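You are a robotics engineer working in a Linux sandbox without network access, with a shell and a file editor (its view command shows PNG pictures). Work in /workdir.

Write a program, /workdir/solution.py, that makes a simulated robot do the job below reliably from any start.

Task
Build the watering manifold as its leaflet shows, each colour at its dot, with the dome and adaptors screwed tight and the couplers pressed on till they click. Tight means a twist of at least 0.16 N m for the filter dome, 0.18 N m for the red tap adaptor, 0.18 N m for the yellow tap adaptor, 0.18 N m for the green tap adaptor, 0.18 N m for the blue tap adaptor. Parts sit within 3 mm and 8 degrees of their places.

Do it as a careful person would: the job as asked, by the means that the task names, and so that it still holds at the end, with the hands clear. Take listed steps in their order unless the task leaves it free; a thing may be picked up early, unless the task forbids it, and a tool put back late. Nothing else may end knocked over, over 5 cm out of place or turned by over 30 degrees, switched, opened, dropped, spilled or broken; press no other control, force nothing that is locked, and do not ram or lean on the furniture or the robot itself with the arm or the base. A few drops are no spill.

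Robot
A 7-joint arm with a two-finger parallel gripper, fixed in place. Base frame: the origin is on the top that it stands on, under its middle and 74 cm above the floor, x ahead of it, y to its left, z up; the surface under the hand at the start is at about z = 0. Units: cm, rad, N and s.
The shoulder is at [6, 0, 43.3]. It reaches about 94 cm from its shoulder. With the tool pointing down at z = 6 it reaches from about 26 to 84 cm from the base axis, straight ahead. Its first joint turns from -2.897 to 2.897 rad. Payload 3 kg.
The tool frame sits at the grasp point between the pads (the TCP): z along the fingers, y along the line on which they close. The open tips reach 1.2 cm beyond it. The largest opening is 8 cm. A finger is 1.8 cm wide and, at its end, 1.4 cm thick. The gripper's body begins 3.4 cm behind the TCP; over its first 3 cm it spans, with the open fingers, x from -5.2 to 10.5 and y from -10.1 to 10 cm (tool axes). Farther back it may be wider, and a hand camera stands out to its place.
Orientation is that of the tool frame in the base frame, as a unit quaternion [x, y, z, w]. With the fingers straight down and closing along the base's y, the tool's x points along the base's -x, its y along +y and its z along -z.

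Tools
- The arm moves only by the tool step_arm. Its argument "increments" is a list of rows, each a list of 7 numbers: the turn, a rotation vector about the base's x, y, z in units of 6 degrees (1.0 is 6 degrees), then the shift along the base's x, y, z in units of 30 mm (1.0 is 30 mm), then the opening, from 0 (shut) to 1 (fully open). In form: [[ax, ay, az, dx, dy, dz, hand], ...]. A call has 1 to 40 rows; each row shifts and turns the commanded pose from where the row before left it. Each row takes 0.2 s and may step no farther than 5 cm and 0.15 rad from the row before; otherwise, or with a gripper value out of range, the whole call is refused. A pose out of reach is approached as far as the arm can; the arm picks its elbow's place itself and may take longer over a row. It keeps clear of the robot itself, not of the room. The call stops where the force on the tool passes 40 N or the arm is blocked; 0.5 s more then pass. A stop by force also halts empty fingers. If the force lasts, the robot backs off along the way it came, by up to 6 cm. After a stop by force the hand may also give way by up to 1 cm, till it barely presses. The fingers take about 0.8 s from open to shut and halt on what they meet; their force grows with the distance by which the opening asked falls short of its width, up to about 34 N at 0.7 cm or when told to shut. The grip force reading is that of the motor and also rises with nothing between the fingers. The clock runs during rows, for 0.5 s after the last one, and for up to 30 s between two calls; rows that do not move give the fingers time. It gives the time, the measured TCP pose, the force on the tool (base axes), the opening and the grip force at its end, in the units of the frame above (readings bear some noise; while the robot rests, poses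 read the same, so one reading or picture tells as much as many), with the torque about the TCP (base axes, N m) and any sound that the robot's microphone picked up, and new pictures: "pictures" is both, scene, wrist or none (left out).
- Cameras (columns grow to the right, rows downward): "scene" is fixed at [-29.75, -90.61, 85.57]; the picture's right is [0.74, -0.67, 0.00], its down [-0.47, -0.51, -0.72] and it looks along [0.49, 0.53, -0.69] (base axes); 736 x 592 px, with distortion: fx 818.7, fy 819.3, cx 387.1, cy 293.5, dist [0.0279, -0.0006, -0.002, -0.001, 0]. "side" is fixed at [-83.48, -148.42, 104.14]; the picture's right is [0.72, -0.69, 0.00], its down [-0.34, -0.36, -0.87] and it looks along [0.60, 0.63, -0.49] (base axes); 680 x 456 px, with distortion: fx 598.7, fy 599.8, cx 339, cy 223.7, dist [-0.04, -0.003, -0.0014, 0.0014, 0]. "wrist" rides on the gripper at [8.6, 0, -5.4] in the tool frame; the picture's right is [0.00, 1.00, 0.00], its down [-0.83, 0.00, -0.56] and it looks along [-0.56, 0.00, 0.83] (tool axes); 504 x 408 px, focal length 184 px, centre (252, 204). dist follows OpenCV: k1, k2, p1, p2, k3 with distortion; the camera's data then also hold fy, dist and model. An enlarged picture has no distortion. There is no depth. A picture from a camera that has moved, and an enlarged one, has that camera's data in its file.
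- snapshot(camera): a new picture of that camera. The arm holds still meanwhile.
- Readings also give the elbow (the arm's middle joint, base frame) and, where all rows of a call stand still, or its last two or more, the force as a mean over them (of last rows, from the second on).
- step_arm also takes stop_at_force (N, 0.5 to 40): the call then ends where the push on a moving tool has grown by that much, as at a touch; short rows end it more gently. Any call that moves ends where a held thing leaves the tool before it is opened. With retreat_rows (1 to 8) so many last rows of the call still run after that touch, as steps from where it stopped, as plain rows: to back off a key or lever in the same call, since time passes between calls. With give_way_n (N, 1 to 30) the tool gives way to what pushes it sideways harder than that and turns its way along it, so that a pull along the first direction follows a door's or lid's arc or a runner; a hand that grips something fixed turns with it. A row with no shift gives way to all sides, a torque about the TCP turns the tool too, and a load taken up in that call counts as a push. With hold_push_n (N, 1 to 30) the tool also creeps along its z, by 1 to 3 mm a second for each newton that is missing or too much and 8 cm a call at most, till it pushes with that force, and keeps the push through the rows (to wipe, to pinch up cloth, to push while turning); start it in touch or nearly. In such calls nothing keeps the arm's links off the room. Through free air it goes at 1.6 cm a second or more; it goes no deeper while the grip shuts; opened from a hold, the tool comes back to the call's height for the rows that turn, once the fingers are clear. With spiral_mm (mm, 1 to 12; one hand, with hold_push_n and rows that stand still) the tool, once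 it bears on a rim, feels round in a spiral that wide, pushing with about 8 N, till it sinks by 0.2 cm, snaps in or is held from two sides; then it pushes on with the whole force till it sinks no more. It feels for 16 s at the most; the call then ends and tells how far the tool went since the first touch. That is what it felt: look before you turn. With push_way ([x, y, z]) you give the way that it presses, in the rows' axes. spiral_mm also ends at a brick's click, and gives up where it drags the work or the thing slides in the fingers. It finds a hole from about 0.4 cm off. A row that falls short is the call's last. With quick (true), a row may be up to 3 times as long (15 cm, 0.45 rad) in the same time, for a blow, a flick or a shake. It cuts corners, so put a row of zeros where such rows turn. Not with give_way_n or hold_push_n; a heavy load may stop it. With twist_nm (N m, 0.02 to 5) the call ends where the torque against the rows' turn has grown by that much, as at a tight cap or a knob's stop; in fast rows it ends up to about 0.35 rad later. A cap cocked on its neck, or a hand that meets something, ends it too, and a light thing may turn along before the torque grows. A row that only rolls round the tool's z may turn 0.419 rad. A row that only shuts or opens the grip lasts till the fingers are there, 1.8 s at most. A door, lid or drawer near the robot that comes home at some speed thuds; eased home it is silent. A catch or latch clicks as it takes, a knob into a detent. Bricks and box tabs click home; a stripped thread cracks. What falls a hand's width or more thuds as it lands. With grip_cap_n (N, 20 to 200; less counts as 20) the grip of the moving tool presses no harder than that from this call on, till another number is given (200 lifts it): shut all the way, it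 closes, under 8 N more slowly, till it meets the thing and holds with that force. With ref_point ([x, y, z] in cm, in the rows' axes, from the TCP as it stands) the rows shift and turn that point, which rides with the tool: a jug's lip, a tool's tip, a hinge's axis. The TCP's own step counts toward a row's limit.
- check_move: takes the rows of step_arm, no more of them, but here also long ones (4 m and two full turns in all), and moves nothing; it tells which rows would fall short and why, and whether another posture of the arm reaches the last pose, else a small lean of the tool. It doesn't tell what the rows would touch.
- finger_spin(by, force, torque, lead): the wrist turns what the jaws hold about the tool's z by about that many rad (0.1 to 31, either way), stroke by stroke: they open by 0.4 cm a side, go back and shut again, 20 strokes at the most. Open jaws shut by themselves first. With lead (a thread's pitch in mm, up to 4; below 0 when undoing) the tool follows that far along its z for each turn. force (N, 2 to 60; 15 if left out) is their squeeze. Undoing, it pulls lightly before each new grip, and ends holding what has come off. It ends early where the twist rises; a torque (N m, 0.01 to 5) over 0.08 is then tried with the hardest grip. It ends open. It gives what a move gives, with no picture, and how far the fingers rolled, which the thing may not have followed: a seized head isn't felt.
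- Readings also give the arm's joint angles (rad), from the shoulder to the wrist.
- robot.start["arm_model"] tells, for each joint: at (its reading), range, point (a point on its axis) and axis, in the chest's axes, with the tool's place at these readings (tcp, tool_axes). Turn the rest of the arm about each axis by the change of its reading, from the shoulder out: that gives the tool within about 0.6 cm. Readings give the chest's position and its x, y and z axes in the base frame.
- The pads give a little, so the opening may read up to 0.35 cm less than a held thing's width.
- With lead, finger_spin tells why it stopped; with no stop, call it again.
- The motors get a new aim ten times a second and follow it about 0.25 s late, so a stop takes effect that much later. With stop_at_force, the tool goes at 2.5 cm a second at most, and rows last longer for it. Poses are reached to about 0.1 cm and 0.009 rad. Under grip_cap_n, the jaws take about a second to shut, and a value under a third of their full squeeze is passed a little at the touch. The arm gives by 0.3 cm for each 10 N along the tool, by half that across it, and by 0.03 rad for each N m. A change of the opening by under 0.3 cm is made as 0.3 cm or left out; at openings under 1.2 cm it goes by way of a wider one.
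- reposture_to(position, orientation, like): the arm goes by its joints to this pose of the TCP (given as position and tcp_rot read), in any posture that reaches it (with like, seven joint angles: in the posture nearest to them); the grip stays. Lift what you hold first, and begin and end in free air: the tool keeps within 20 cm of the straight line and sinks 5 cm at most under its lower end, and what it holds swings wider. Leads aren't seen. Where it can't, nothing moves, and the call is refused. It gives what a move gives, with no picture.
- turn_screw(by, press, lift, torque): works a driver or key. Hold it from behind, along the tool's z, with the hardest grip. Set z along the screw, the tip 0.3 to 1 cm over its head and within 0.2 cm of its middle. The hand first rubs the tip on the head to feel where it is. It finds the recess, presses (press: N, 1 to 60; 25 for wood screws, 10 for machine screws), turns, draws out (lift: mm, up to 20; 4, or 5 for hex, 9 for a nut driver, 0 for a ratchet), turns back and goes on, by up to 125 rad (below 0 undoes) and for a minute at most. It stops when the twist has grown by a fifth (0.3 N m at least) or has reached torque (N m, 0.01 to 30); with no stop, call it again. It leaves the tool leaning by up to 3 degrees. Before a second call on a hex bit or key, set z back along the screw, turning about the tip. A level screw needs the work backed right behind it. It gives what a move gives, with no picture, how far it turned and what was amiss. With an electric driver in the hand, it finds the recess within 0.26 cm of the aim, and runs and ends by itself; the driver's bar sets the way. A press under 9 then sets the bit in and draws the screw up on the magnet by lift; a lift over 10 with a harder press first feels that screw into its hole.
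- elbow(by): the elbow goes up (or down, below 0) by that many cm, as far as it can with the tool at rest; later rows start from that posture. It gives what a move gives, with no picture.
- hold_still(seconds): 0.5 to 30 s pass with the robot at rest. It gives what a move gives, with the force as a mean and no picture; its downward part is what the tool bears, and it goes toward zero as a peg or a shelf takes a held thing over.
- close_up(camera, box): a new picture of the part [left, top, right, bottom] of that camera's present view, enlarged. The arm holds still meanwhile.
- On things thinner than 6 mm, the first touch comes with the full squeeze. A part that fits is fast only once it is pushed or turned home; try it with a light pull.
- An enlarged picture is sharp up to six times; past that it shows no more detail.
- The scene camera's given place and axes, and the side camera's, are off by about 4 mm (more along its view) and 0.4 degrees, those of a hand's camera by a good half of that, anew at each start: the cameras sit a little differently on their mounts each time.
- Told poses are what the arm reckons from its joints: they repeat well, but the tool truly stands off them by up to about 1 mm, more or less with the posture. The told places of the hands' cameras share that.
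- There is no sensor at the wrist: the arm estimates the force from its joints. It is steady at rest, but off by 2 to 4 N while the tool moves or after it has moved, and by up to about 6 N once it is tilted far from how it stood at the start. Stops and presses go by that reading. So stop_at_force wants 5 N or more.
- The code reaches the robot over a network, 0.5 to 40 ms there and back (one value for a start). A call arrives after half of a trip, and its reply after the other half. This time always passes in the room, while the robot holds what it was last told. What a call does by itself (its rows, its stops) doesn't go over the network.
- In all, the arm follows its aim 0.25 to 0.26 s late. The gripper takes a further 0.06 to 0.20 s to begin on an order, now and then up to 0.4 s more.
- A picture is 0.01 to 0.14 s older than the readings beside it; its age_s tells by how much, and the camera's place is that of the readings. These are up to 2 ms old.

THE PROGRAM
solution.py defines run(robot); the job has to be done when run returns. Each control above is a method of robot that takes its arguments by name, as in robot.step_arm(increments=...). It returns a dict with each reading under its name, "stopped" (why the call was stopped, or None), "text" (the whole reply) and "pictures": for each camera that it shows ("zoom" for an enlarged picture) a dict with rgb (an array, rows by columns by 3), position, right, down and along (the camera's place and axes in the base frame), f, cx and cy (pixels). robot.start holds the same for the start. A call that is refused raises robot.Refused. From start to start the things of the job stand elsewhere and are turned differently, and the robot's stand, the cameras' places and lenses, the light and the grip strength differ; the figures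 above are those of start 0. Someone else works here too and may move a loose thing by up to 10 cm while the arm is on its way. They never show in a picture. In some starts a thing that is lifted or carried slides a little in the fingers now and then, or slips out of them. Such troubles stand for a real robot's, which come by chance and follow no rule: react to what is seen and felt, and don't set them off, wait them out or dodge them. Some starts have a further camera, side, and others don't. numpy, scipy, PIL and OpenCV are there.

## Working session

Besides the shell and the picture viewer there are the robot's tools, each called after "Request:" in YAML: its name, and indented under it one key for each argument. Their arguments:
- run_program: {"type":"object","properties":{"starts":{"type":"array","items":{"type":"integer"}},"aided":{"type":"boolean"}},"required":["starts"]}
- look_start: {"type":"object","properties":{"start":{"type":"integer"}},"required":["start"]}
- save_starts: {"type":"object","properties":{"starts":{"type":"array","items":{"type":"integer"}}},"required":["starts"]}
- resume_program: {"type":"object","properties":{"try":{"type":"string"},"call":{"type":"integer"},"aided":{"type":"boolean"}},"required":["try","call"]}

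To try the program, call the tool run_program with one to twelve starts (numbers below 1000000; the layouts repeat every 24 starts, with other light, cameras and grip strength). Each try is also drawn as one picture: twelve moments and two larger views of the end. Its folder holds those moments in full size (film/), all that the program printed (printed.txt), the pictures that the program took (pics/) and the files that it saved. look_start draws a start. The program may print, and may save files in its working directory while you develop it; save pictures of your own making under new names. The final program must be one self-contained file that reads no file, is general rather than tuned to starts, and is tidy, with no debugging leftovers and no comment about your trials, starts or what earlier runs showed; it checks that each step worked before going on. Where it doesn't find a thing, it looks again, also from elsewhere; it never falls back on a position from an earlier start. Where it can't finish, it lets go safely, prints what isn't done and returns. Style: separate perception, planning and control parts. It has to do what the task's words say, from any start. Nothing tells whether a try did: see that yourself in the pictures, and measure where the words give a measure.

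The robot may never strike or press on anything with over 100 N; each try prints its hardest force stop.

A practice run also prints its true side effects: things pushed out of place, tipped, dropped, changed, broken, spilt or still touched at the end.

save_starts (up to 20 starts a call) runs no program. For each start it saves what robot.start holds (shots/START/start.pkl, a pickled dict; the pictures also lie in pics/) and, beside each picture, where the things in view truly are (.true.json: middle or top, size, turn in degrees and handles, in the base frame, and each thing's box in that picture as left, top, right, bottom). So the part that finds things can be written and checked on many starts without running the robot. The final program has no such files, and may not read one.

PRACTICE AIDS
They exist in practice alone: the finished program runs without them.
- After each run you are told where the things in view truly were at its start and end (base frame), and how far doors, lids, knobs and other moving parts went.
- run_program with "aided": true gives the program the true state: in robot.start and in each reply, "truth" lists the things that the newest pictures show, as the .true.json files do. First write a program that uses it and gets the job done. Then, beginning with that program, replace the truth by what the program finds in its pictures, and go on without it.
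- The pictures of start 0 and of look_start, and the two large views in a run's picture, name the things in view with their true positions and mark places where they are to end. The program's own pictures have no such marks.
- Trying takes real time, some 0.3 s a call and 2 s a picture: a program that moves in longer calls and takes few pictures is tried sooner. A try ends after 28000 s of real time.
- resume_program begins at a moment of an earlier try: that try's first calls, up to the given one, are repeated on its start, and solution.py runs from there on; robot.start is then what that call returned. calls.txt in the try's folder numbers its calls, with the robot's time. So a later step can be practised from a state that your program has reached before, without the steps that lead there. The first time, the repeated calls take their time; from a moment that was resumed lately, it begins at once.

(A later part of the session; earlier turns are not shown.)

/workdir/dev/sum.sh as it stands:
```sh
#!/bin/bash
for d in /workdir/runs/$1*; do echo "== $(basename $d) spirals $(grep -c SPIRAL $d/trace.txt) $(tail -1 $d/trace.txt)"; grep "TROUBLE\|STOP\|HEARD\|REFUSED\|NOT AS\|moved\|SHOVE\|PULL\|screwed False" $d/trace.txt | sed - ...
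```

Request:
run_program:
  starts: [2,9,12,13,24,25,27,30,31,49]
  aided: true

```text
start 2: the program ran to its end; ended at 1501 s after 1018 calls; force stops 1, the hardest at 45 N; side effects: none; picture: runs/026_start2/film.png
truly, at the start (base frame, cm): watering manifold middle [40.2, -36.0, 3.8], turned -92.0 degrees; filter screen middle [29.5, -23.1, 3.0], turned -6.0 degrees; flow insert middle [12.5, -67.9, 1.3], turned 147.0 degrees; flow insert middle [54.2, -65.5, 1.3], turned 117.0 degrees; flow insert middle [29.4, -38.9, 1.3], turned 28.0 degrees; flow insert middle [46.3, -61.4, 1.3], turned 96.0 degrees; filter dome middle [48.7, 3.2, 2.4], turned -71.0 degrees; red tap adaptor middle [24.2, -5.3, 1.6], turned 90.0 degrees; red hose coupler middle [14.5, -52.7, 1.5], turned -163.0 degrees; yellow tap adaptor middle [15.5, -21.5, 1.6], turned 116.0 degrees; yellow hose coupler middle [20.4, -42.8, 1.5], turned -32.0 degrees; green tap adaptor middle [28.8, 4.8, 1.6], turned -149.0 degrees; green hose coupler middle [24.0, -62.5, 1.5], turned 108.0 degrees; blue tap adaptor middle [42.0, -10.6, 1.6], turned 146.0 degrees; blue hose coupler middle [27.8, -47.8, 1.5], turned -86.0 degrees
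truly, at the end (base frame, cm): watering manifold middle [40.3, -35.9, 3.8], turned -92.0 degrees; filter screen middle [40.8, -22.4, 9.0], turned -50.0 degrees; flow insert middle [39.7, -49.4, 7.5], turned 176.0 degrees; flow insert middle [40.0, -42.9, 7.5], turned 66.0 degrees; flow insert middle [40.6, -29.9, 7.5], turned 13.0 degrees; flow insert middle [40.3, -36.4, 7.5], turned 112.0 degrees; filter dome middle [40.8, -22.4, 9.5], turned -133.0 degrees; red tap adaptor middle [40.5, -29.9, 8.9], turned -171.0 degrees; red hose coupler middle [40.5, -29.9, 12.1], turned -30.0 degrees; yellow tap adaptor middle [40.2, -36.4, 8.9], turned -169.0 degrees; yellow hose coupler middle [40.2, -36.4, 12.1], turned -21.0 degrees; green tap adaptor middle [40.0, -42.9, 8.9], turned -100.0 degrees; green hose coupler middle [40.0, -42.9, 12.1], turned -119.0 degrees; blue tap adaptor middle [39.7, -49.4, 8.9], turned -118.0 degrees; blue hose coupler middle [39.7, -49.4, 12.1], turned -45.0 degrees; insert block middle [34.5, -61.3, 0.9], turned -90.0 degrees
The manifold is built.

start 9: the program ran to its end; ended at 1468 s after 941 calls; force stops 0; side effects: none; picture: runs/026_start9/film.png
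truly, at the start (base frame, cm): watering manifold middle [38.7, -29.6, 3.8], turned -87.0 degrees; filter screen middle [23.6, -29.8, 3.0], turned -167.0 degrees; flow insert middle [17.3, -68.3, 1.3], turned 7.0 degrees; flow insert middle [51.5, -67.1, 1.3], turned 57.0 degrees; flow insert middle [27.1, -53.7, 1.3], turned 34.0 degrees; flow insert middle [22.5, -59.1, 1.3], turned -136.0 degrees; filter dome middle [29.0, 0.4, 2.4], turned -163.0 degrees; red tap adaptor middle [6.7, -22.1, 1.6], turned -57.0 degrees; red hose coupler middle [16.2, -53.7, 3.0], turned -175.0 degrees; yellow tap adaptor middle [15.7, -20.1, 1.6], turned 37.0 degrees; yellow hose coupler middle [22.2, -36.3, 1.5], turned 96.0 degrees; green tap adaptor middle [18.9, -2.1, 1.6], turned -83.0 degrees; green hose coupler middle [11.1, -61.7, 3.0], turned 173.0 degrees; blue tap adaptor middle [27.3, -22.4, 1.6], turned -28.0 degrees; blue hose coupler middle [21.7, -49.4, 3.0], turned 167.0 degrees; leaflet middle [57.9, -34.8, 13.3], turned -90.0 degrees
truly, at the end (base frame, cm): watering manifold middle [38.7, -29.4, 3.8], turned -88.0 degrees; filter screen middle [38.2, -16.0, 9.0], turned -121.0 degrees; flow insert middle [39.2, -43.0, 7.5], turned 38.0 degrees; flow insert middle [39.0, -36.5, 7.5], turned -1.0 degrees; flow insert middle [38.5, -23.5, 7.5], turned -56.0 degrees; flow insert middle [38.8, -30.0, 7.5], turned -107.0 degrees; filter dome middle [38.2, -16.0, 9.5], turned 141.0 degrees; red tap adaptor middle [38.5, -23.4, 8.9], turned -89.0 degrees; red hose coupler middle [38.5, -23.4, 12.1], turned -129.0 degrees; yellow tap adaptor middle [38.7, -29.9, 8.9], turned -76.0 degrees; yellow hose coupler middle [38.7, -29.9, 12.1], turned -164.0 degrees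; green tap adaptor middle [39.0, -36.4, 8.9], turned -59.0 degrees; green hose coupler middle [39.0, -36.4, 12.1], turned -141.0 degrees; blue tap adaptor middle [39.2, -42.9, 8.9], turned -35.0 degrees; blue hose coupler middle [39.2, -42.9, 12.1], turned -163.0 degrees; leaflet middle [57.9, -34.8, 13.3], turned -90.0 degrees
The manifold is built.

start 12: the program ran to its end; ended at 1307 s after 892 calls; force stops 0; side effects: none; picture: runs/026_start12/film.png
truly, at the start (base frame, cm): watering manifold middle [35.9, -38.3, 3.8], turned -178.0 degrees; filter screen middle [57.0, -12.1, 3.0], turned -161.0 degrees; flow insert middle [3.8, -42.9, 1.3], turned -10.0 degrees; flow insert middle [27.3, -27.7, 1.3], turned 124.0 degrees; flow insert middle [10.7, -45.6, 1.3], turned 32.0 degrees; flow insert middle [-3.6, -38.1, 1.3], turned 8.0 degrees; filter dome middle [68.1, -29.6, 2.4], turned 89.0 degrees; red tap adaptor middle [60.3, -21.5, 1.6], turned 55.0 degrees; red hose coupler middle [17.8, -16.3, 1.5], turned -175.0 degrees; yellow tap adaptor middle [38.9, -16.0, 1.6], turned -37.0 degrees; yellow hose coupler middle [30.0, -14.7, 1.5], turned 134.0 degrees; green tap adaptor middle [77.3, -27.2, 1.6], turned 15.0 degrees; green hose coupler middle [5.7, -23.4, 1.5], turned 105.0 degrees; blue tap adaptor middle [44.9, -24.4, 2.5], turned 105.0 degrees; blue hose coupler middle [19.8, -24.1, 3.0], turned 85.0 degrees; leaflet middle [38.4, -57.0, 13.3], turned 180.0 degrees
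truly, at the end (base frame, cm): watering manifold middle [35.8, -38.3, 3.8], turned -179.0 degrees; filter screen middle [49.3, -38.0, 9.0], turned 48.0 degrees; flow insert middle [28.9, -38.5, 7.5], turned 34.0 degrees; flow insert middle [41.9, -38.2, 7.5], turned 62.0 degrees; flow insert middle [35.4, -38.4, 7.5], turned 76.0 degrees; flow insert middle [22.4, -38.7, 7.5], turned 67.0 degrees; filter dome middle [49.3, -38.0, 9.5], turned -60.0 degrees; red tap adaptor middle [41.8, -38.2, 8.9], turned -148.0 degrees; red hose coupler middle [41.8, -38.2, 12.1], turned -50.0 degrees; yellow tap adaptor middle [35.3, -38.3, 8.9], turned -41.0 degrees; yellow hose coupler middle [35.3, -38.3, 12.1], turned -20.0 degrees; green tap adaptor middle [28.8, -38.5, 8.9], turned -178.0 degrees; green hose coupler middle [28.8, -38.5, 12.1], turned -18.0 degrees; blue tap adaptor middle [22.3, -38.6, 8.9], turned 32.0 degrees; blue hose coupler middle [22.3, -38.6, 12.1], turned -170.0 degrees; insert block middle [8.7, -34.5, 0.9], turned 180.0 degrees
The manifold is built.

start 13: the program ran to its end; ended at 1534 s after 1066 calls; force stops 0; side effects: none; picture: runs/026_start13/film.png
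truly, at the start (base frame, cm): watering manifold middle [35.7, 40.5, 3.8], turned 179.0 degrees; filter screen middle [3.2, 29.0, 3.0], turned 93.0 degrees; flow insert middle [59.8, 25.9, 1.3], turned -6.0 degrees; flow insert middle [66.0, 48.2, 1.1], turned 178.0 degrees; flow insert middle [65.5, 27.0, 1.3], turned 26.0 degrees; flow insert middle [71.7, 25.1, 1.3], turned -145.0 degrees; filter dome middle [11.5, 34.5, 2.4], turned -148.0 degrees; red tap adaptor middle [18.3, 10.0, 1.6], turned -163.0 degrees; red hose coupler middle [47.4, 16.6, 1.5], turned -141.0 degrees; yellow tap adaptor middle [22.1, 21.7, 1.6], turned 141.0 degrees; yellow hose coupler middle [30.4, 24.0, 1.5], turned -56.0 degrees; green tap adaptor middle [-5.8, 26.6, 1.6], turned 17.0 degrees; green hose coupler middle [61.8, 13.5, 3.0], turned -113.0 degrees; blue tap adaptor middle [11.3, 25.2, 1.6], turned -74.0 degrees; blue hose coupler middle [37.0, 16.3, 1.5], turned 85.0 degrees; leaflet middle [34.8, 57.9, 13.3], turned 0.0 degrees
truly, at the end (base frame, cm): watering manifold middle [35.7, 40.3, 3.8], turned 180.0 degrees; filter screen middle [49.2, 40.2, 9.0], turned 64.0 degrees; flow insert middle [41.8, 40.3, 7.5], turned 54.0 degrees; flow insert middle [35.2, 40.4, 7.5], turned 170.0 degrees; flow insert middle [28.7, 40.5, 7.5], turned 71.0 degrees; flow insert middle [22.2, 40.5, 7.5], turned -117.0 degrees; filter dome middle [49.2, 40.2, 9.5], turned 72.0 degrees; red tap adaptor middle [41.7, 40.3, 8.9], turned 155.0 degrees; red hose coupler middle [41.7, 40.3, 12.1], turned -60.0 degrees; yellow tap adaptor middle [35.2, 40.3, 8.9], turned 141.0 degrees; yellow hose coupler middle [35.2, 40.3, 12.1], turned -86.0 degrees; green tap adaptor middle [28.7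, 40.4, 8.9], turned 80.0 degrees; green hose coupler middle [28.7, 40.4, 12.1], turned -67.0 degrees; blue tap adaptor middle [22.2, 40.5, 8.9], turned 35.0 degrees; blue hose coupler middle [22.2, 40.5, 12.1], turned -15.0 degrees; leaflet middle [34.8, 57.9, 13.3], turned 0.0 degrees
The manifold is built.

start 24: the program ran to its end; ended at 1512 s after 1041 calls; force stops 1, the hardest at 43 N; side effects: none; picture: runs/026_start24/film.png
truly, at the start (base frame, cm): watering manifold middle [39.4, -32.4, 3.8], turned -86.0 degrees; filter screen middle [25.7, -15.6, 3.0], turned 25.0 degrees; flow insert middle [26.9, -32.4, 1.3], turned 58.0 degrees; flow insert middle [21.5, -39.1, 1.3], turned 56.0 degrees; flow insert middle [24.3, -46.5, 1.3], turned 107.0 degrees; flow insert middle [42.0, -67.6, 1.3], turned -173.0 degrees; filter dome middle [47.3, -5.7, 2.4], turned -158.0 degrees; red tap adaptor middle [35.7, -3.8, 1.6], turned 82.0 degrees; red hose coupler middle [19.0, -59.6, 3.0], turned 155.0 degrees; yellow tap adaptor middle [10.1, -31.7, 1.6], turned -35.0 degrees; yellow hose coupler middle [27.5, -39.0, 1.5], turned 120.0 degrees; green tap adaptor middle [17.9, -5.1, 1.6], turned 34.0 degrees; green hose coupler middle [28.8, -74.2, 1.5], turned -102.0 degrees; blue tap adaptor middle [25.5, -23.2, 1.6], turned -151.0 degrees; blue hose coupler middle [16.7, -44.6, 1.5], turned 91.0 degrees
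truly, at the end (base frame, cm): watering manifold middle [39.4, -32.3, 3.8], turned -87.0 degrees; filter screen middle [38.6, -18.8, 9.0], turned -116.0 degrees; flow insert middle [39.1, -26.3, 7.5], turned 147.0 degrees; flow insert middle [39.5, -32.8, 7.5], turned 115.0 degrees; flow insert middle [39.9, -39.3, 7.5], turned -179.0 degrees; flow insert middle [40.2, -45.8, 7.5], turned -145.0 degrees; filter dome middle [38.6, -18.8, 9.5], turned -130.0 degrees; red tap adaptor middle [39.0, -26.3, 8.9], turned -17.0 degrees; red hose coupler middle [39.0, -26.3, 12.1], turned -175.0 degrees; yellow tap adaptor middle [39.4, -32.8, 8.9], turned -168.0 degrees; yellow hose coupler middle [39.4, -32.8, 12.1], turned -90.0 degrees; green tap adaptor middle [39.8, -39.2, 8.9], turned -140.0 degrees; green hose coupler middle [39.8, -39.2, 12.1], turned 79.0 degrees; blue tap adaptor middle [40.2, -45.7, 8.9], turned -154.0 degrees; blue hose coupler middle [40.2, -45.7, 12.1], turned -30.0 degrees; leaflet middle [57.9, -34.8, 13.3], turned -90.0 degrees
The manifold is built.

start 25: the program ran to its end; ended at 1630 s after 1172 calls; force stops 1, the hardest at 44 N; side effects: none; picture: runs/026_start25/film.png
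truly, at the start (base frame, cm): watering manifold middle [36.0, 40.4, 3.8], turned 1.0 degrees; filter screen middle [22.8, 16.4, 3.0], turned 77.0 degrees; flow insert middle [54.3, 23.5, 1.3], turned -13.0 degrees; flow insert middle [74.4, 39.2, 1.3], turned -43.0 degrees; flow insert middle [63.8, 43.9, 1.3], turned 89.0 degrees; flow insert middle [37.6, 29.7, 1.3], turned 63.0 degrees; filter dome middle [9.9, 39.4, 2.4], turned 70.0 degrees; red tap adaptor middle [-0.9, 27.6, 1.6], turned -113.0 degrees; red hose coupler middle [62.6, 17.2, 1.5], turned 155.0 degrees; yellow tap adaptor middle [26.6, 27.3, 1.6], turned -153.0 degrees; yellow hose coupler middle [35.1, 18.6, 1.5], turned -114.0 degrees; green tap adaptor middle [8.0, 26.2, 1.6], turned -159.0 degrees; green hose coupler middle [72.8, 21.7, 1.5], turned 56.0 degrees; blue tap adaptor middle [28.9, 17.3, 1.6], turned -80.0 degrees; blue hose coupler middle [46.0, 27.6, 1.5], turned -47.0 degrees; leaflet middle [34.8, 57.9, 13.3], turned 0.0 degrees
truly, at the end (base frame, cm): watering manifold middle [35.8, 40.4, 3.8], turned 0.0 degrees; filter screen middle [22.3, 40.4, 9.0], turned -58.0 degrees; flow insert middle [36.3, 40.5, 7.5], turned 15.0 degrees; flow insert middle [49.3, 40.6, 7.5], turned 0.0 degrees; flow insert middle [42.9, 40.5, 7.5], turned 102.0 degrees; flow insert middle [29.8, 40.5, 7.5], turned 47.0 degrees; filter dome middle [22.3, 40.4, 9.5], turned -34.0 degrees; red tap adaptor middle [29.8, 40.4, 8.9], turned -125.0 degrees; red hose coupler middle [29.8, 40.4, 12.1], turned 15.0 degrees; yellow tap adaptor middle [36.3, 40.4, 8.9], turned 11.0 degrees; yellow hose coupler middle [36.3, 40.4, 12.1], turned -31.0 degrees; green tap adaptor middle [42.8, 40.5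, 8.9], turned -84.0 degrees; green hose coupler middle [42.8, 40.5, 12.1], turned -54.0 degrees; blue tap adaptor middle [49.3, 40.5, 8.9], turned 46.0 degrees; blue hose coupler middle [49.3, 40.5, 12.1], turned -72.0 degrees; leaflet middle [34.8, 57.9, 13.3], turned 0.0 degrees
The manifold is built.

start 27: the program ran to its end; ended at 1521 s after 1013 calls; force stops 1, the hardest at 40 N; side effects: none; picture: runs/026_start27/film.png
truly, at the start (base frame, cm): watering manifold middle [40.1, 3.0, 3.8], turned -90.0 degrees; filter screen middle [13.3, 40.8, 3.0], turned -97.0 degrees; flow insert middle [30.4, 6.7, 1.3], turned -43.0 degrees; flow insert middle [11.7, -31.2, 1.3], turned 79.0 degrees; flow insert middle [21.1, -28.5, 1.3], turned -29.0 degrees; flow insert middle [50.1, -19.1, 1.3], turned 143.0 degrees; filter dome middle [39.1, 46.1, 2.4], turned 119.0 degrees; red tap adaptor middle [21.7, 23.9, 2.5], turned -176.0 degrees; red hose coupler middle [22.6, -20.7, 1.5], turned -25.0 degrees; yellow tap adaptor middle [28.5, 15.4, 1.6], turned 75.0 degrees; yellow hose coupler middle [24.5, -3.8, 1.5], turned -33.0 degrees; green tap adaptor middle [23.7, 40.5, 1.6], turned -136.0 degrees; green hose coupler middle [28.9, -31.7, 1.5], turned -92.0 degrees; blue hose coupler middle [23.5, -10.9, 1.5], turned 162.0 degrees; leaflet middle [56.9, 6.2, 13.3], turned -90.0 degrees; insert block middle [34.5, -21.3, 0.9], turned -90.0 degrees
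truly, at the end (base frame, cm): watering manifold middle [39.9, 2.9, 3.8], turned -91.0 degrees; filter screen middle [40.1, 16.4, 9.0], turned 98.0 degrees; flow insert middle [40.1, 8.9, 7.5], turned -74.0 degrees; flow insert middle [39.8, -10.7, 7.5], turned -134.0 degrees; flow insert middle [39.9, -4.1, 7.5], turned 76.0 degrees; flow insert middle [40.0, 2.4, 7.5], turned 147.0 degrees; filter dome middle [40.1, 16.4, 9.5], turned -177.0 degrees; red tap adaptor middle [40.0, 8.9, 8.9], turned 118.0 degrees; red hose coupler middle [40.0, 8.9, 12.1], turned 157.0 degrees; yellow tap adaptor middle [39.9, 2.4, 8.9], turned 26.0 degrees; yellow hose coupler middle [39.9, 2.4, 12.1], turned 164.0 degrees; green tap adaptor middle [39.8, -4.1, 8.9], turned -74.0 degrees; green hose coupler middle [39.8, -4.1, 12.1], turned 71.0 degrees; blue tap adaptor middle [39.7, -10.6, 8.9], turned -164.0 degrees; blue hose coupler middle [39.7, -10.6, 12.1], turned 65.0 degrees; insert block middle [34.5, -21.3, 0.9], turned -90.0 degrees
truly, parts that move: rubbish wheelie bin lid turns from 0 (shut) to 110 (open) degrees: -0 at the start, -0 to -0 on the way, -0 at the end
The manifold is built.

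start 30: the program ran to its end; ended at 2793 s after 1880 calls; force stops 1, the hardest at 47 N; side effects: mf adaptor green on the floor; picture: runs/026_start30/film.png
truly, at the start (base frame, cm): watering manifold middle [38.6, -18.1, 3.8], turned -134.0 degrees; filter screen middle [57.6, 18.4, 3.0], turned -143.0 degrees; flow insert middle [14.6, -23.0, 1.3], turned 89.0 degrees; flow insert middle [2.0, -46.9, 1.3], turned -98.0 degrees; flow insert middle [22.5, -12.1, 1.3], turned 147.0 degrees; flow insert middle [10.0, -43.0, 1.3], turned 45.0 degrees; filter dome middle [57.8, 2.8, 2.4], turned 99.0 degrees; red tap adaptor middle [35.6, 17.0, 1.6], turned 154.0 degrees; red hose coupler middle [7.9, -18.5, 1.5], turned -94.0 degrees; yellow tap adaptor middle [38.6, 4.7, 1.6], turned -46.0 degrees; yellow hose coupler middle [32.2, -3.5, 1.5], turned -19.0 degrees; green tap adaptor middle [41.2, 23.7, 1.6], turned 70.0 degrees; green hose coupler middle [3.5, -26.2, 3.0], turned 155.0 degrees; blue tap adaptor middle [48.1, 5.2, 1.6], turned 21.0 degrees; blue hose coupler middle [17.0, -16.1, 1.5], turned 56.0 degrees; leaflet middle [51.7, -30.2, 13.3], turned -135.0 degrees
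truly, at the end (base frame, cm): watering manifold middle [38.5, -18.0, 3.8], turned -135.0 degrees; filter screen middle [48.0, -8.3, 9.0], turned 96.0 degrees; flow insert middle [38.2, -18.4, 7.5], turned 13.0 degrees; flow insert middle [42.8, -13.7, 7.5], turned -125.0 degrees; flow insert middle [33.6, -23.0, 7.6], turned 104.0 degrees; filter dome middle [48.0, -8.4, 9.5], turned 145.0 degrees; red tap adaptor middle [42.7, -13.7, 8.9], turned 136.0 degrees; red hose coupler middle [7.9, -18.5, 1.5], turned -94.0 degrees; yellow tap adaptor middle [38.1, -18.3, 8.9], turned -86.0 degrees; yellow hose coupler middle [32.2, -3.5, 1.5], turned -19.0 degrees; green hose coupler middle [3.5, -26.2, 3.0], turned 155.0 degrees; blue tap adaptor middle [29.0, -27.6, 8.9], turned 149.0 degrees; blue hose coupler middle [17.0, -16.1, 1.5], turned 56.0 degrees; insert block middle [16.4, -32.4, 0.9], turned -135.0 degrees
Stopped, because green tap adaptor: the part is nowhere to be seen. Not done: green tap adaptor, red hose coupler, yellow hose coupler, green hose coupler, blue hose coupler.

start 31: the program ran to its end; ended at 1440 s after 976 calls; force stops 1, the hardest at 43 N; side effects: none; picture: runs/026_start31/film.png
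truly, at the start (base frame, cm): watering manifold middle [39.5, -34.9, 3.8], turned -90.0 degrees; filter screen middle [41.7, -0.6, 3.0], turned -173.0 degrees; flow insert middle [39.0, -69.6, 1.3], turned -179.0 degrees; flow insert middle [21.4, -75.9, 1.3], turned 21.0 degrees; flow insert middle [25.7, -39.1, 1.3], turned 83.0 degrees; flow insert middle [22.1, -43.4, 1.3], turned 18.0 degrees; filter dome middle [26.3, -7.8, 2.4], turned 163.0 degrees; red tap adaptor middle [8.1, -19.7, 1.6], turned -100.0 degrees; red hose coupler middle [17.5, -53.9, 1.5], turned -13.0 degrees; yellow tap adaptor middle [17.2, -27.3, 1.6], turned -164.0 degrees; yellow hose coupler middle [17.1, -34.1, 1.5], turned -23.0 degrees; green tap adaptor middle [26.4, 6.1, 1.6], turned 64.0 degrees; green hose coupler middle [23.6, -63.3, 1.5], turned -175.0 degrees; blue tap adaptor middle [24.6, -29.5, 1.6], turned 88.0 degrees; blue hose coupler middle [29.3, -46.1, 1.5], turned 98.0 degrees; leaflet middle [57.4, -34.4, 13.3], turned -89.0 degrees
truly, at the end (base frame, cm): watering manifold middle [39.5, -34.7, 3.8], turned -90.0 degrees; filter screen middle [39.5, -21.3, 9.0], turned 83.0 degrees; flow insert middle [39.5, -41.8, 7.5], turned -150.0 degrees; flow insert middle [39.5, -48.3, 7.5], turned 81.0 degrees; flow insert middle [39.5, -28.8, 7.5], turned 127.0 degrees; flow insert middle [39.5, -35.3, 7.5], turned 48.0 degrees; filter dome middle [39.5, -21.2, 9.5], turned 142.0 degrees; red tap adaptor middle [39.5, -28.7, 8.9], turned -76.0 degrees; red hose coupler middle [39.5, -28.7, 12.1], turned -180.0 degrees; yellow tap adaptor middle [39.5, -35.2, 8.9], turned -78.0 degrees; yellow hose coupler middle [39.5, -35.2, 12.1], turned 121.0 degrees; green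 tap adaptor middle [39.5, -41.7, 8.9], turned -50.0 degrees; green hose coupler middle [39.5, -41.7, 12.1], turned -30.0 degrees; blue tap adaptor middle [39.5, -48.2, 8.9], turned 58.0 degrees; blue hose coupler middle [39.5, -48.2, 12.1], turned -9.0 degrees; leaflet middle [57.4, -34.4, 13.3], turned -89.0 degrees
The manifold is built.

start 49: the program ran to its end; ended at 1393 s after 977 calls; force stops 1, the hardest at 42 N; side effects: none; picture: runs/026_start49/film.png
truly, at the start (base frame, cm): watering manifold middle [36.0, 40.4, 3.8], turned 1.0 degrees; filter screen middle [22.8, 16.4, 3.0], turned 77.0 degrees; flow insert middle [54.3, 23.5, 1.3], turned -13.0 degrees; flow insert middle [74.4, 39.2, 1.3], turned -43.0 degrees; flow insert middle [63.8, 43.9, 1.3], turned 89.0 degrees; flow insert middle [37.6, 29.7, 1.3], turned 63.0 degrees; filter dome middle [9.9, 39.4, 2.4], turned 70.0 degrees; red tap adaptor middle [-0.9, 27.6, 1.6], turned -113.0 degrees; red hose coupler middle [62.6, 17.2, 1.5], turned 155.0 degrees; yellow tap adaptor middle [26.6, 27.3, 1.6], turned -153.0 degrees; yellow hose coupler middle [35.1, 18.6, 1.5], turned -114.0 degrees; green tap adaptor middle [8.0, 26.2, 1.6], turned -159.0 degrees; green hose coupler middle [72.8, 21.7, 1.5], turned 56.0 degrees; blue tap adaptor middle [28.9, 17.3, 1.6], turned -80.0 degrees; blue hose coupler middle [46.0, 27.6, 1.5], turned -47.0 degrees; insert block middle [61.3, 34.5, 0.9], turned 0.0 degrees
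truly, at the end (base frame, cm): watering manifold middle [36.0, 40.5, 3.8], turned 1.0 degrees; filter screen middle [22.5, 40.4, 9.0], turned -58.0 degrees; flow insert middle [36.5, 40.5, 7.5], turned 15.0 degrees; flow insert middle [49.5, 40.6, 7.5], turned 0.0 degrees; flow insert middle [43.0, 40.6, 7.5], turned 101.0 degrees; flow insert middle [30.0, 40.4, 7.5], turned 50.0 degrees; filter dome middle [22.5, 40.3, 9.5], turned -155.0 degrees; red tap adaptor middle [30.0, 40.4, 8.9], turned -178.0 degrees; red hose coupler middle [30.0, 40.4, 12.1], turned 15.0 degrees; yellow tap adaptor middle [36.5, 40.5, 8.9], turned 62.0 degrees; yellow hose coupler middle [36.5, 40.5, 12.1], turned -31.0 degrees; green tap adaptor middle [43.0, 40.5, 8.9], turned 38.0 degrees; green hose coupler middle [43.0, 40.5, 12.1], turned 101.0 degrees; blue tap adaptor middle [49.5, 40.6, 8.9], turned 47.0 degrees; blue hose coupler middle [49.5, 40.6, 12.1], turned 151.0 degrees; leaflet middle [34.8, 57.9, 13.3], turned 0.0 degrees
The manifold is built.
```

```bash
cd /workdir; dev/sum.sh 026 22 | cut -c1-150
```

```text
== 026_start12 spirals 2 1306.8 real 1969 s
 271.4   STOP  6: the torque grew by the amount asked; the commanded pose is now the measured one [ 49.43 -37.93  11.22] [-0.26  0.72 -0.42 
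1089.2   manifold moved 0.20
== 026_start13 spirals 2 1533.7 real 2165 s
 969.2  NOT AS PLANNED w 5.19
1003.6  NOT AS PLANNED w 5.19
1326.4   manifold moved 0.16
1429.8  NOT AS PLANNED w 4.98
== 026_start2 spirals 3 1501.2 real 2180 s
 459.3   STOP  16: F 45 N [ 40.05 -42.97   9.05] [-0.87  0.65 -0.03  2.16  0.04  0.32 -1.19]
 460.0   SHOVE [ 40.05 -42.97   9.05] 
 536.5  NOT AS PLANNED w 5.18
 777.6 TROUBLE in screw : the fingers do not find the part on its seat | tool [ 40.15 -36.35   8.8 ] w 3.15
 855.3   STOP  4: the torque grew by the amount asked; the commanded pose is now the measured one [ 40.19 -36.58   8.65] [-0.53  0.61 -0.21 
1362.2  NOT AS PLANNED w 5.0
== 026_start24 spirals 0 1511.5 real 2186 s
 159.6   STOP  4: the held thing left the tool; the commanded pose is now the measured one [ 25.69 -15.5    9.13] [-0.46  0.45  0.04  2.67  
 159.6 TROUBLE in pick : the part slipped out of the fingers | tool [ 25.69 -15.5    9.13] w 1.34
 337.1   STOP  6: the torque grew by the amount asked; the commanded pose is now the measured one [ 38.46 -18.95  11.31] [-0.17  0.38 -0.19 
 394.3   STOP  14: F 43 N [ 39.14 -26.36   9.09] [-0.71  0.49  0.02  2.57 -0.09  0.08  0.19]
 395.0   SHOVE [ 39.13 -26.35   9.05] 
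 557.4   STOP  6: the held thing left the tool; the commanded pose is now the measured one [44.26 -5.3   7.79] [-0.18  0.5  -0.01  2.66 -0.2
 557.4 TROUBLE in pick : the part slipped out of the fingers | tool [44.26 -5.3   7.79] w 0.0
1193.9  NOT AS PLANNED w 4.99
1217.1 TROUBLE in set_down : the part met something on its way down | tool [ 11.76 -55.25   8.68] w 2.3
1223.1 TROUBLE in set_down : the part met something on its way down | tool [ 11.75 -55.29   8.6 ] w 2.3
1229.4 TROUBLE in set_down : the part met something on its way down | tool [ 14.38 -55.1    8.57] w 2.3
1233.8   STOP the held thing left the tool; the commanded pose is now the measured one [  6.06 -55.51   8.59] [-1.59  1.2  -0.07  1.1   0.21
1233.8 TROUBLE in travel : the part slipped out of the fingers | tool [  6.06 -55.51   8.59] w 0.0
1357.5  NOT AS PLANNED w 4.96
1394.1  NOT AS PLANNED w 4.99
== 026_start25 spirals 3 1629.9 real 2329 s
 233.8   manifold moved 0.23
 339.3   manifold moved 0.17
 438.4   STOP  17: F 44 N [43.01 40.63  9.01] [ 0.76  0.66  0.06  2.16 -0.11  0.32 -0.65]
 439.1   SHOVE [43.01 40.63  9.01] 
 658.4   STOP  6: the torque grew by the amount asked; the commanded pose is now the measured one [29.93 40.36  8.65] [ 1.4   0.59 -0.26  2.
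 871.0  NOT AS PLANNED w 5.23
1292.0  NOT AS PLANNED w 4.99
1302.4  NOT AS PLANNED w 4.99
1312.9  NOT AS PLANNED w 4.99
1323.7  NOT AS PLANNED w 4.99
1334.3  NOT AS PLANNED w 4.99
1334.3 TROUBLE in fetch : the part cannot be stood up | tool [55.52 19.07  8.7 ] w 4.99
1347.4  NOT AS PLANNED w 4.99
1358.1  NOT AS PLANNED w 4.99
1368.9  NOT AS PLANNED w 4.99
1379.6  NOT AS PLANNED w 4.99
1390.5  NOT AS PLANNED w 4.99
1401.0  NOT AS PLANNED w 4.99
1401.0 TROUBLE in fetch : the part cannot be stood up | tool [55.54 19.06  8.71] w 4.99
1413.4  NOT AS PLANNED w 4.99
1423.8  NOT AS PLANNED w 4.99
1434.2  NOT AS PLANNED w 4.99
== 026_start27 spirals 0 1520.7 real 2255 s
 405.9   STOP  1: F 40 N [40.24  8.97  9.04] [ 0.29  0.44  0.05  2.76  0.36 -0.07  0.76]
 566.3   REFUSED reposture_to it found no way there; nothing moved
 741.9   manifold moved 0.16
== 026_start30 spirals 0 2793.4 real 2962 s
 679.0   STOP  14: F 47 N [ 29.15 -27.76   9.05] [-0.89  0.44 -0.02  2.75 -0.14 -0.05  0.28]
 679.7   SHOVE [ 29.15 -27.76   9.04] 
1002.1   STOP the held thing left the tool; the commanded pose is now the measured one [40.2  18.97 11.06] [ 0.94  0.65 -0.23  2.16 -0.33  1
1002.1 TROUBLE in travel : the part slipped out of the fingers | tool [40.2  18.97 11.06] w 0.0
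1003.0   HEARD thud
1194.6 TROUBLE in travel : there is no free way for the arm | tool [ 13.31 -46.44  22.35] w 1.01
1429.7 TROUBLE in next_move : the part is nowhere to be seen | tool [ 19.87 -56.67  26.48] w 1.01
1768.3 TROUBLE in next_move : the part is nowhere to be seen | tool [ 19.84 -56.71  26.49] w 4.06
1971.2 TROUBLE in next_move : the part is nowhere to be seen | tool [ 19.82 -56.71  26.46] w 4.06
2172.2 TROUBLE in next_move : the part is nowhere to be seen | tool [ 19.83 -56.67  26.47] w 4.06
2377.1 TROUBLE in next_move : the part is nowhere to be seen | tool [ 19.82 -56.71  26.44] w 4.06
2585.2 TROUBLE in next_move : the part is nowhere to be seen | tool [ 19.89 -56.69  26.46] w 4.06
2791.2 TROUBLE in next_move : the part is nowhere to be seen | tool [ 19.84 -56.7   26.51] w 4.06
== 026_start31 spirals 2 1439.9 real 2165 s
 325.8   STOP  6: the torque grew by the amount asked; the commanded pose is now the measured one [ 39.42 -21.49  11.26] [-0.27  0.4  -0.17 
 359.3   manifold moved 0.16
 497.9   STOP  16: F 43 N [ 39.62 -48.29   9.09] [-1.03  0.72  0.06  2.01 -0.09  0.41 -0.64]
 498.6   SHOVE [ 39.63 -48.3    9.06] 
 979.6   STOP  6: the held thing left the tool; the commanded pose is now the measured one [ 24.66 -29.82   7.79] [-0.62  0.49 -0.25  2.62 -
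 979.6 TROUBLE in pick : the part slipped out of the fingers | tool [ 24.66 -29.82   7.79] w 0.0
1203.8   STOP the held thing left the tool; the commanded pose is now the measured one [ 16.28 -33.85  11.98] [-1.16  0.41  0.02  2.47 -0.53
1203.8   HEARD thud
1203.8 TROUBLE in travel : the part slipped out of the fingers | tool [ 16.28 -33.85  11.98] w 0.0
1298.6  NOT AS PLANNED w 5.0
== 026_start49 spirals 0 1392.9 real 2074 s
 351.9   STOP  15: F 42 N [30.05 40.53  9.05] [ 1.03  0.55  0.    2.42 -0.01  0.17  0.26]
 352.6   SHOVE [30.05 40.53  9.04] 
 511.6 TROUBLE in pick : the fingers did not get the right hold of the part | tool [ 0.06 29.23  8.57] w 5.17
 586.2  NOT AS PLANNED w 5.2
1355.0   STOP  6: the held thing left the tool; the commanded pose is now the measured one [45.47 28.23  8.66] [-0.27  0.82  0.68  2.24  0.1
1355.0 TROUBLE in pick : the part slipped out of the fingers | tool [45.47 28.23  8.66] w 0.0
== 026_start9 spirals 6 1467.9 real 2289 s
 384.0 TROUBLE in pick : the fingers did not get the right hold of the part | tool [ 27.23 -53.7    9.45] w 4.16
 431.4   manifold moved 0.19
 969.5   STOP  6: the held thing left the tool; the commanded pose is now the measured one [19.18 -1.52  8.44] [-0.07  0.51 -0.04  2.79  0.0
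 969.5 TROUBLE in pick : the part slipped out of the fingers | tool [19.18 -1.52  8.44] w 2.24
1011.6  NOT AS PLANNED w 5.21
1044.3  NOT AS PLANNED w 5.18
```

```bash
cd /workdir/dev; ls -la src; wc -l src/*; cat mk.sh; cat sum.sh; ls /workdir/runs | tail -30
```

```text
total 152
drwxr-xr-x 2 agent agent  4096 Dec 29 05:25 .
drwxr-xr-x 3 agent agent  4096 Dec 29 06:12 ..
-rw-r--r-- 1 agent agent  5135 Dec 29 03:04 00_head.py
-rw-r--r-- 1 agent agent  9029 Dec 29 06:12 10_kit.py
-rw-r--r-- 1 agent agent 13989 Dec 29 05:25 20_view.py
-rw-r--r-- 1 agent agent 16901 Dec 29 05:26 22_parts.py
-rw-r--r-- 1 agent agent  4784 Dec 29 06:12 23_stock.py
-rw-r--r-- 1 agent agent  1828 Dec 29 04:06 24_eyes.py
-rw-r--r-- 1 agent agent  6853 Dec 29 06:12 30_arm.py
-rw-r--r-- 1 agent agent  5759 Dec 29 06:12 31_paths.py
-rw-r--r-- 1 agent agent 17100 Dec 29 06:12 32_plans.py
-rw-r--r-- 1 agent agent  4105 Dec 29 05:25 50_driver.py
-rw-r--r-- 1 agent agent  4800 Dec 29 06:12 51_hand.py
-rw-r--r-- 1 agent agent  9224 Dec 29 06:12 55_scout.py
-rw-r--r-- 1 agent agent 10632 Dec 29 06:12 58_job.py
   137 src/00_head.py
   204 src/10_kit.py
   284 src/20_view.py
   285 src/22_parts.py
    88 src/23_stock.py
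    39 src/24_eyes.py
   141 src/30_arm.py
   107 src/31_paths.py
   309 src/32_plans.py
    91 src/50_driver.py
   118 src/51_hand.py
   170 src/55_scout.py
   232 src/58_job.py
  2205 total
#!/bin/bash
cd /workdir/dev; cat src/[0-5]*.py "$@" > ../solution.py
#!/bin/bash
for d in /workdir/runs/$1*; do echo "== $(basename $d) spirals $(grep -c SPIRAL $d/trace.txt) $(tail -1 $d/trace.txt)"; grep "TROUBLE\|STOP\|HEARD\|REFUSED\|NOT AS\|moved\|SHOVE\|PULL\|screwed False" $d/trace.txt | sed -e 's/stopped in row//' -e 's/the force on the tool passed its limit at/F/' -e 's/(the readings are from after the stop); the[a-z ]*//' | cut -c1-140 | head -${2:-30}; done
021_start5
021_start6
023_start1
023_start2
023_start3
023_start33
023_start37
023_start5
023_start6
023_start8
024_start3
024_start37
025_start10
025_start11
025_start2
025_start3
025_start37
025_start4
025_start6
025_start7
026_start12
026_start13
026_start2
026_start24
026_start25
026_start27
026_start30
026_start31
026_start49
026_start9
```

```bash
cd /workdir/dev; cat src/58_job.py
```

```text
class Builder:
    """Fills the seats step by step, and starts a part afresh whenever something goes wrong."""

    TROUBLES = 8        # that a seat may give before it is given up
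    MOVES = 6           # of a part before it is on its seat

    def __init__(self, hand, planner, scout):
        self.hand, self.planner, self.scout, self.world = hand, planner, scout, planner.world
        self.last_seen = self.world.manifold[:3, 3]

    def build(self):
        for _, step in groupby(self.world.seats, key=lambda seat: seat.shape):
            waiting = [(seat, 0) for seat in step if not seat.done]
            while waiting:
                seat, troubles = waiting.pop(0)
                self.planner.whim = 0.7 * troubles
                try:
                    self.fill(seat)
                except Trouble as trouble:
                    if troubles == self.TROUBLES:
                        raise Trouble(f'{seat}: {trouble}') from None
                    self.recover()
                    waiting.insert(0 if troubles % 3 < 2 else len(waiting), (seat, troubles + 1))

    def fill(self, seat):
        hand = self.hand
        if not seat.filled:
            self.fetch(seat)
        visit = self.approach(seat)
        home, hover = self.world.on_seat(seat).pose[:3, 3], visit.hover[2, 3]
        grip = pose(visit.tool[:3, :3], home + seat.shape.hold * Z)
        hand.sounds = ''
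        if seat.filled:
            self.reach_for(seat, grip, hover)
        else:
            hand.held = self.scout.in_hand()
            self.lower(seat, standing_at(home, hand.held, grip), hover)
            grip = grip @ pose(position=(inverse(grip) @ hand.tool)[1, 3] * Y)
        fast = self.fasten(seat, grip)
        hand.let_go(release_for(seat.shape))
        hand.rise(hover + 1)
        if not fast or self.scout.height_over_seat(seat) > 0.7:
            raise Trouble('the part is not home')
        seat.done = True

    def fetch(self, seat):
        """Get a part for this seat into the fingers, upright and held from above."""
        for _ in range(self.MOVES):
            move = self.next_move(seat)
            if self.pick(move):
                if not move.place:
                    return
                self.set_down(move.place, move.opening)
        raise Trouble('the part cannot be stood up')

    def next_move(self, seat):
        """The next move of a part for this seat, or else of a neighbour that is in its way."""
        self.scout.search(lambda: self.world.parts_for(seat), self.last_seen)
        parts = self.world.parts_for(seat)
        if not parts:
            raise Trouble('the part is nowhere to be seen')
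        parts.sort(key=lambda part: np.linalg.norm(part.middle - self.world.on_seat(seat).middle))
        moves = (self.planner.move_for(part, self.hand.joints) for part in parts)
        place = parts[0].middle
        neighbours = sorted(self.world.loose, key=lambda part: np.linalg.norm(part.middle - place))[1:4]
        clearing = (self.planner.move_aside(part, self.hand.joints, away_from=place) for part in neighbours
                    if np.linalg.norm(part.middle - place) < 16)
        move = next(filter(None, chain(moves, clearing)), None)
        self.last_seen = move.part.middle if move else place
        if move is None:
            raise Trouble('the part cannot be grasped')
        return move

    def pick(self, move):
        """Take up a part; False if it turns out not to lie as planned."""
        hand, planned = self.hand, move.part
        hand.let_go(move.opening)
        hand.travel(self.planner, move.pick.joints)
        part = self.scout.recheck(planned)
        if not part or np.linalg.norm(part.middle - planned.middle) > 0.6 or angle_between(part.axis, planned.axis) > 0.2:
            return False
        turn = np.arcsin(np.cross(planned.axis, part.axis)[2] / max(np.sin(part.tilt) ** 2, 0.5))
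        tool = pose(spin(Z, turn), part.middle) @ shifted(move.pick.tool, -planned.middle)
        lift = move.pick.hover[:3, 3] - move.pick.tool[:3, 3]
        hand.go(shifted(tool, 0.85 * lift))
        if hand.touch(tool, expected=0.3) > 0.3:
            hand.go(shifted(tool, lift))
            raise Trouble('the hand met something on its way down')
        hand.shut_on(part.shape)
        on_its_head = not move.place and part.shape is INSERT and INSERT_FOOT < hand.width < INSERT_FOOT + 0.25
        if on_its_head:
            part.pose = part.pose @ pose(DOWN, part.shape.length * Z)
        if on_its_head or hand.width < 0.4 or not (move.place or part.shape.fits_grip(hand.width)):
            hand.let_go(move.opening)
            hand.go(shifted(tool, lift))
            raise Trouble('the fingers did not get the right hold of the part')
        self.world.loose.remove(part)
        held = inverse(hand.tool) @ part.pose
        hand.held = replace(part, pose=shifted(held, -carry(held, part.shape.middle)[1] * Y))
        hand.go(shifted(tool, lift), speed=6.0)
        return True

    def set_down(self, visit, opening):
        hand = self.hand
        hand.travel(self.planner, visit.joints)
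        lift = visit.hover[:3, 3] - visit.tool[:3, 3]
        hand.go(shifted(visit.tool, 0.6 * lift))
        if hand.touch(shifted(visit.tool, -0.8 * Z), expected=1.3) > 2.3:
            hand.go(visit.hover)
            raise Trouble('the part met something on its way down')
        hand.check_hold()
        part = replace(hand.held, pose=hand.tool @ hand.held.pose)
        tilt = min(np.radians(part.shape.rests), key=lambda rest: abs(rest - part.tilt))
        self.world.loose.append(replace(part, pose=part.shape.resting(part.middle, tilt, np.arctan2(*part.axis[1::-1]))))
        hand.let_go(opening)
        hand.go(shifted(hand.aim, lift))

    def approach(self, seat):
        """Go over a seat, and follow the manifold if it has been moved."""
        for _ in range(4):
            visit = self.planner.seat_visit(seat, self.hand.joints)
            self.hand.travel(self.planner, visit.joints)
            if self.scout.check_manifold(seat.shape) < 1.0:
                return visit
        raise Trouble('the dots cannot be made out')

    def reach_for(self, seat, grip, hover):
        """Take hold again of a part that is on its seat."""
        hand = self.hand
        hand.let_go(open_for(seat.shape))
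        tool = shifted(grip, max(self.scout.height_over_seat(seat), 0) * Z)
        hand.go(shifted(tool, (hover - tool[2, 3]) * Z))
        if hand.touch(tool, expected=0.3) > 0.3:
            raise Trouble('the hand met something on its way down')
        hand.shut_on(seat.shape)
        if not seat.shape.fits_grip(hand.width):
            seat.filled = False
            raise Trouble('the part is not on its seat')

    def lower(self, seat, tool, hover):
        """Bring the held part into its bore or onto its thread; `tool` is the pose in which it would be home."""
        hand = self.hand

        def height():
            return seat.home + hand.tool[2, 3] - tool[2, 3]

        hand.go(shifted(tool, (hover - tool[2, 3]) * Z))
        hand.go(shifted(tool, (seat.mouth + 1.0 - seat.home) * Z))
        hand.touch(shifted(tool, -0.5 * Z), expected=seat.entered - seat.home + 0.5)
        for reach in (4.0, 6.0):
            if seat.entered < height() < seat.mouth + 0.5:
                hand.feel_for_bore(reach)
        if height() > seat.entered:
            hand.rise(hover)
            raise Trouble('the part does not go in')
        seat.filled, hand.held = True, None

    def fasten(self, seat, grip):
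        """Screw or press home the part on a seat; whether that was felt to work."""
        hand = self.hand
        if seat.fastening == 'screw':
            return hand.screw(grip, seat)
        if seat.fastening == 'press':
            on_flange = grip[2, 3] - 0.12
            hand.press(until=lambda push: push > 12)
            hand.set_opening(seat.shape.girth + 0.45)
            hand.press(until=lambda push: push > 30)
            if hand.tool[2, 3] > on_flange:
                hand.shove()
            return hand.tool[2, 3] < on_flange + 0.1
        if seat.fastening == 'click':
            hand.press(until=lambda push: 'snap' in hand.sounds)
            if 'snap' not in hand.sounds:
                hand.shove()
            return 'snap' in hand.sounds or hand.resists_pull()
        return True

    def put_away(self):
        """Set down whatever the hand holds, at a free place."""
        hand = self.hand
        if hand.held:
            part = replace(hand.held, pose=hand.tool @ hand.held.pose)
            tilt = min(np.radians(part.shape.rests), key=lambda rest: abs(rest - part.tilt))
            grasps = Grasps(hand.tool[None], np.zeros(1), open_for(part.shape), tilt)
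            place = self.planner.place_for(part, grasps, Visit(hand.tool, hand.tool, hand.joints, 0.0))
            if place:
                self.set_down(place, grasps.opening)

    def recover(self):
        """Get the hand free and clear, and see how things lie where it was."""
        hand = self.hand
        if hand.held is None and hand.opening == 0:
            self.last_seen = hand.tool[:3, 3]
        with suppress(Trouble):
            self.free_hand()
            self.scout.look_round(self.last_seen)

    def free_hand(self):
        hand = self.hand
        for _ in range(4):
            try:
                self.put_away()
            except Trouble:
                self.last_seen = hand.tool[:3, 3]
            self.planner.whim += 1.0 * bool(hand.held)
        if hand.held:
            self.last_seen = hand.tool[:3, 3]
            hand.touch(shifted(hand.aim, -hand.aim[2, 3] * Z))
        hand.let_go(hand.opening or min(hand.width + 1.0, FULL_OPENING))
        hand.rise(min(hand.tool[2, 3] + LIFT, self.world.tallest() + 3))


def run(robot):
    hand, builder = Hand(robot), None
    eyes, kinematics = Eyes(robot, hand.tool), Kinematics(robot.start['arm_model'])
    try:
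        hand.rise(36)
        planner = Planner(kinematics, eyes, first_sight(robot, eyes, hand, kinematics))
        scout = Scout(eyes, hand, planner)
        scout.learn_manifold()
        scout.survey()
        builder = Builder(hand, planner, scout)
        builder.build()
        print('The manifold is built.')
    except Trouble as trouble:
        left = ', '.join(str(seat) for seat in builder.world.seats if not seat.done) if builder else 'everything'
        print(f'Stopped, because {trouble}. Not done: {left}.')
        if builder:
            with suppress(Trouble):
                builder.free_hand()
    with suppress(Trouble):
        hand.rise(26)
```

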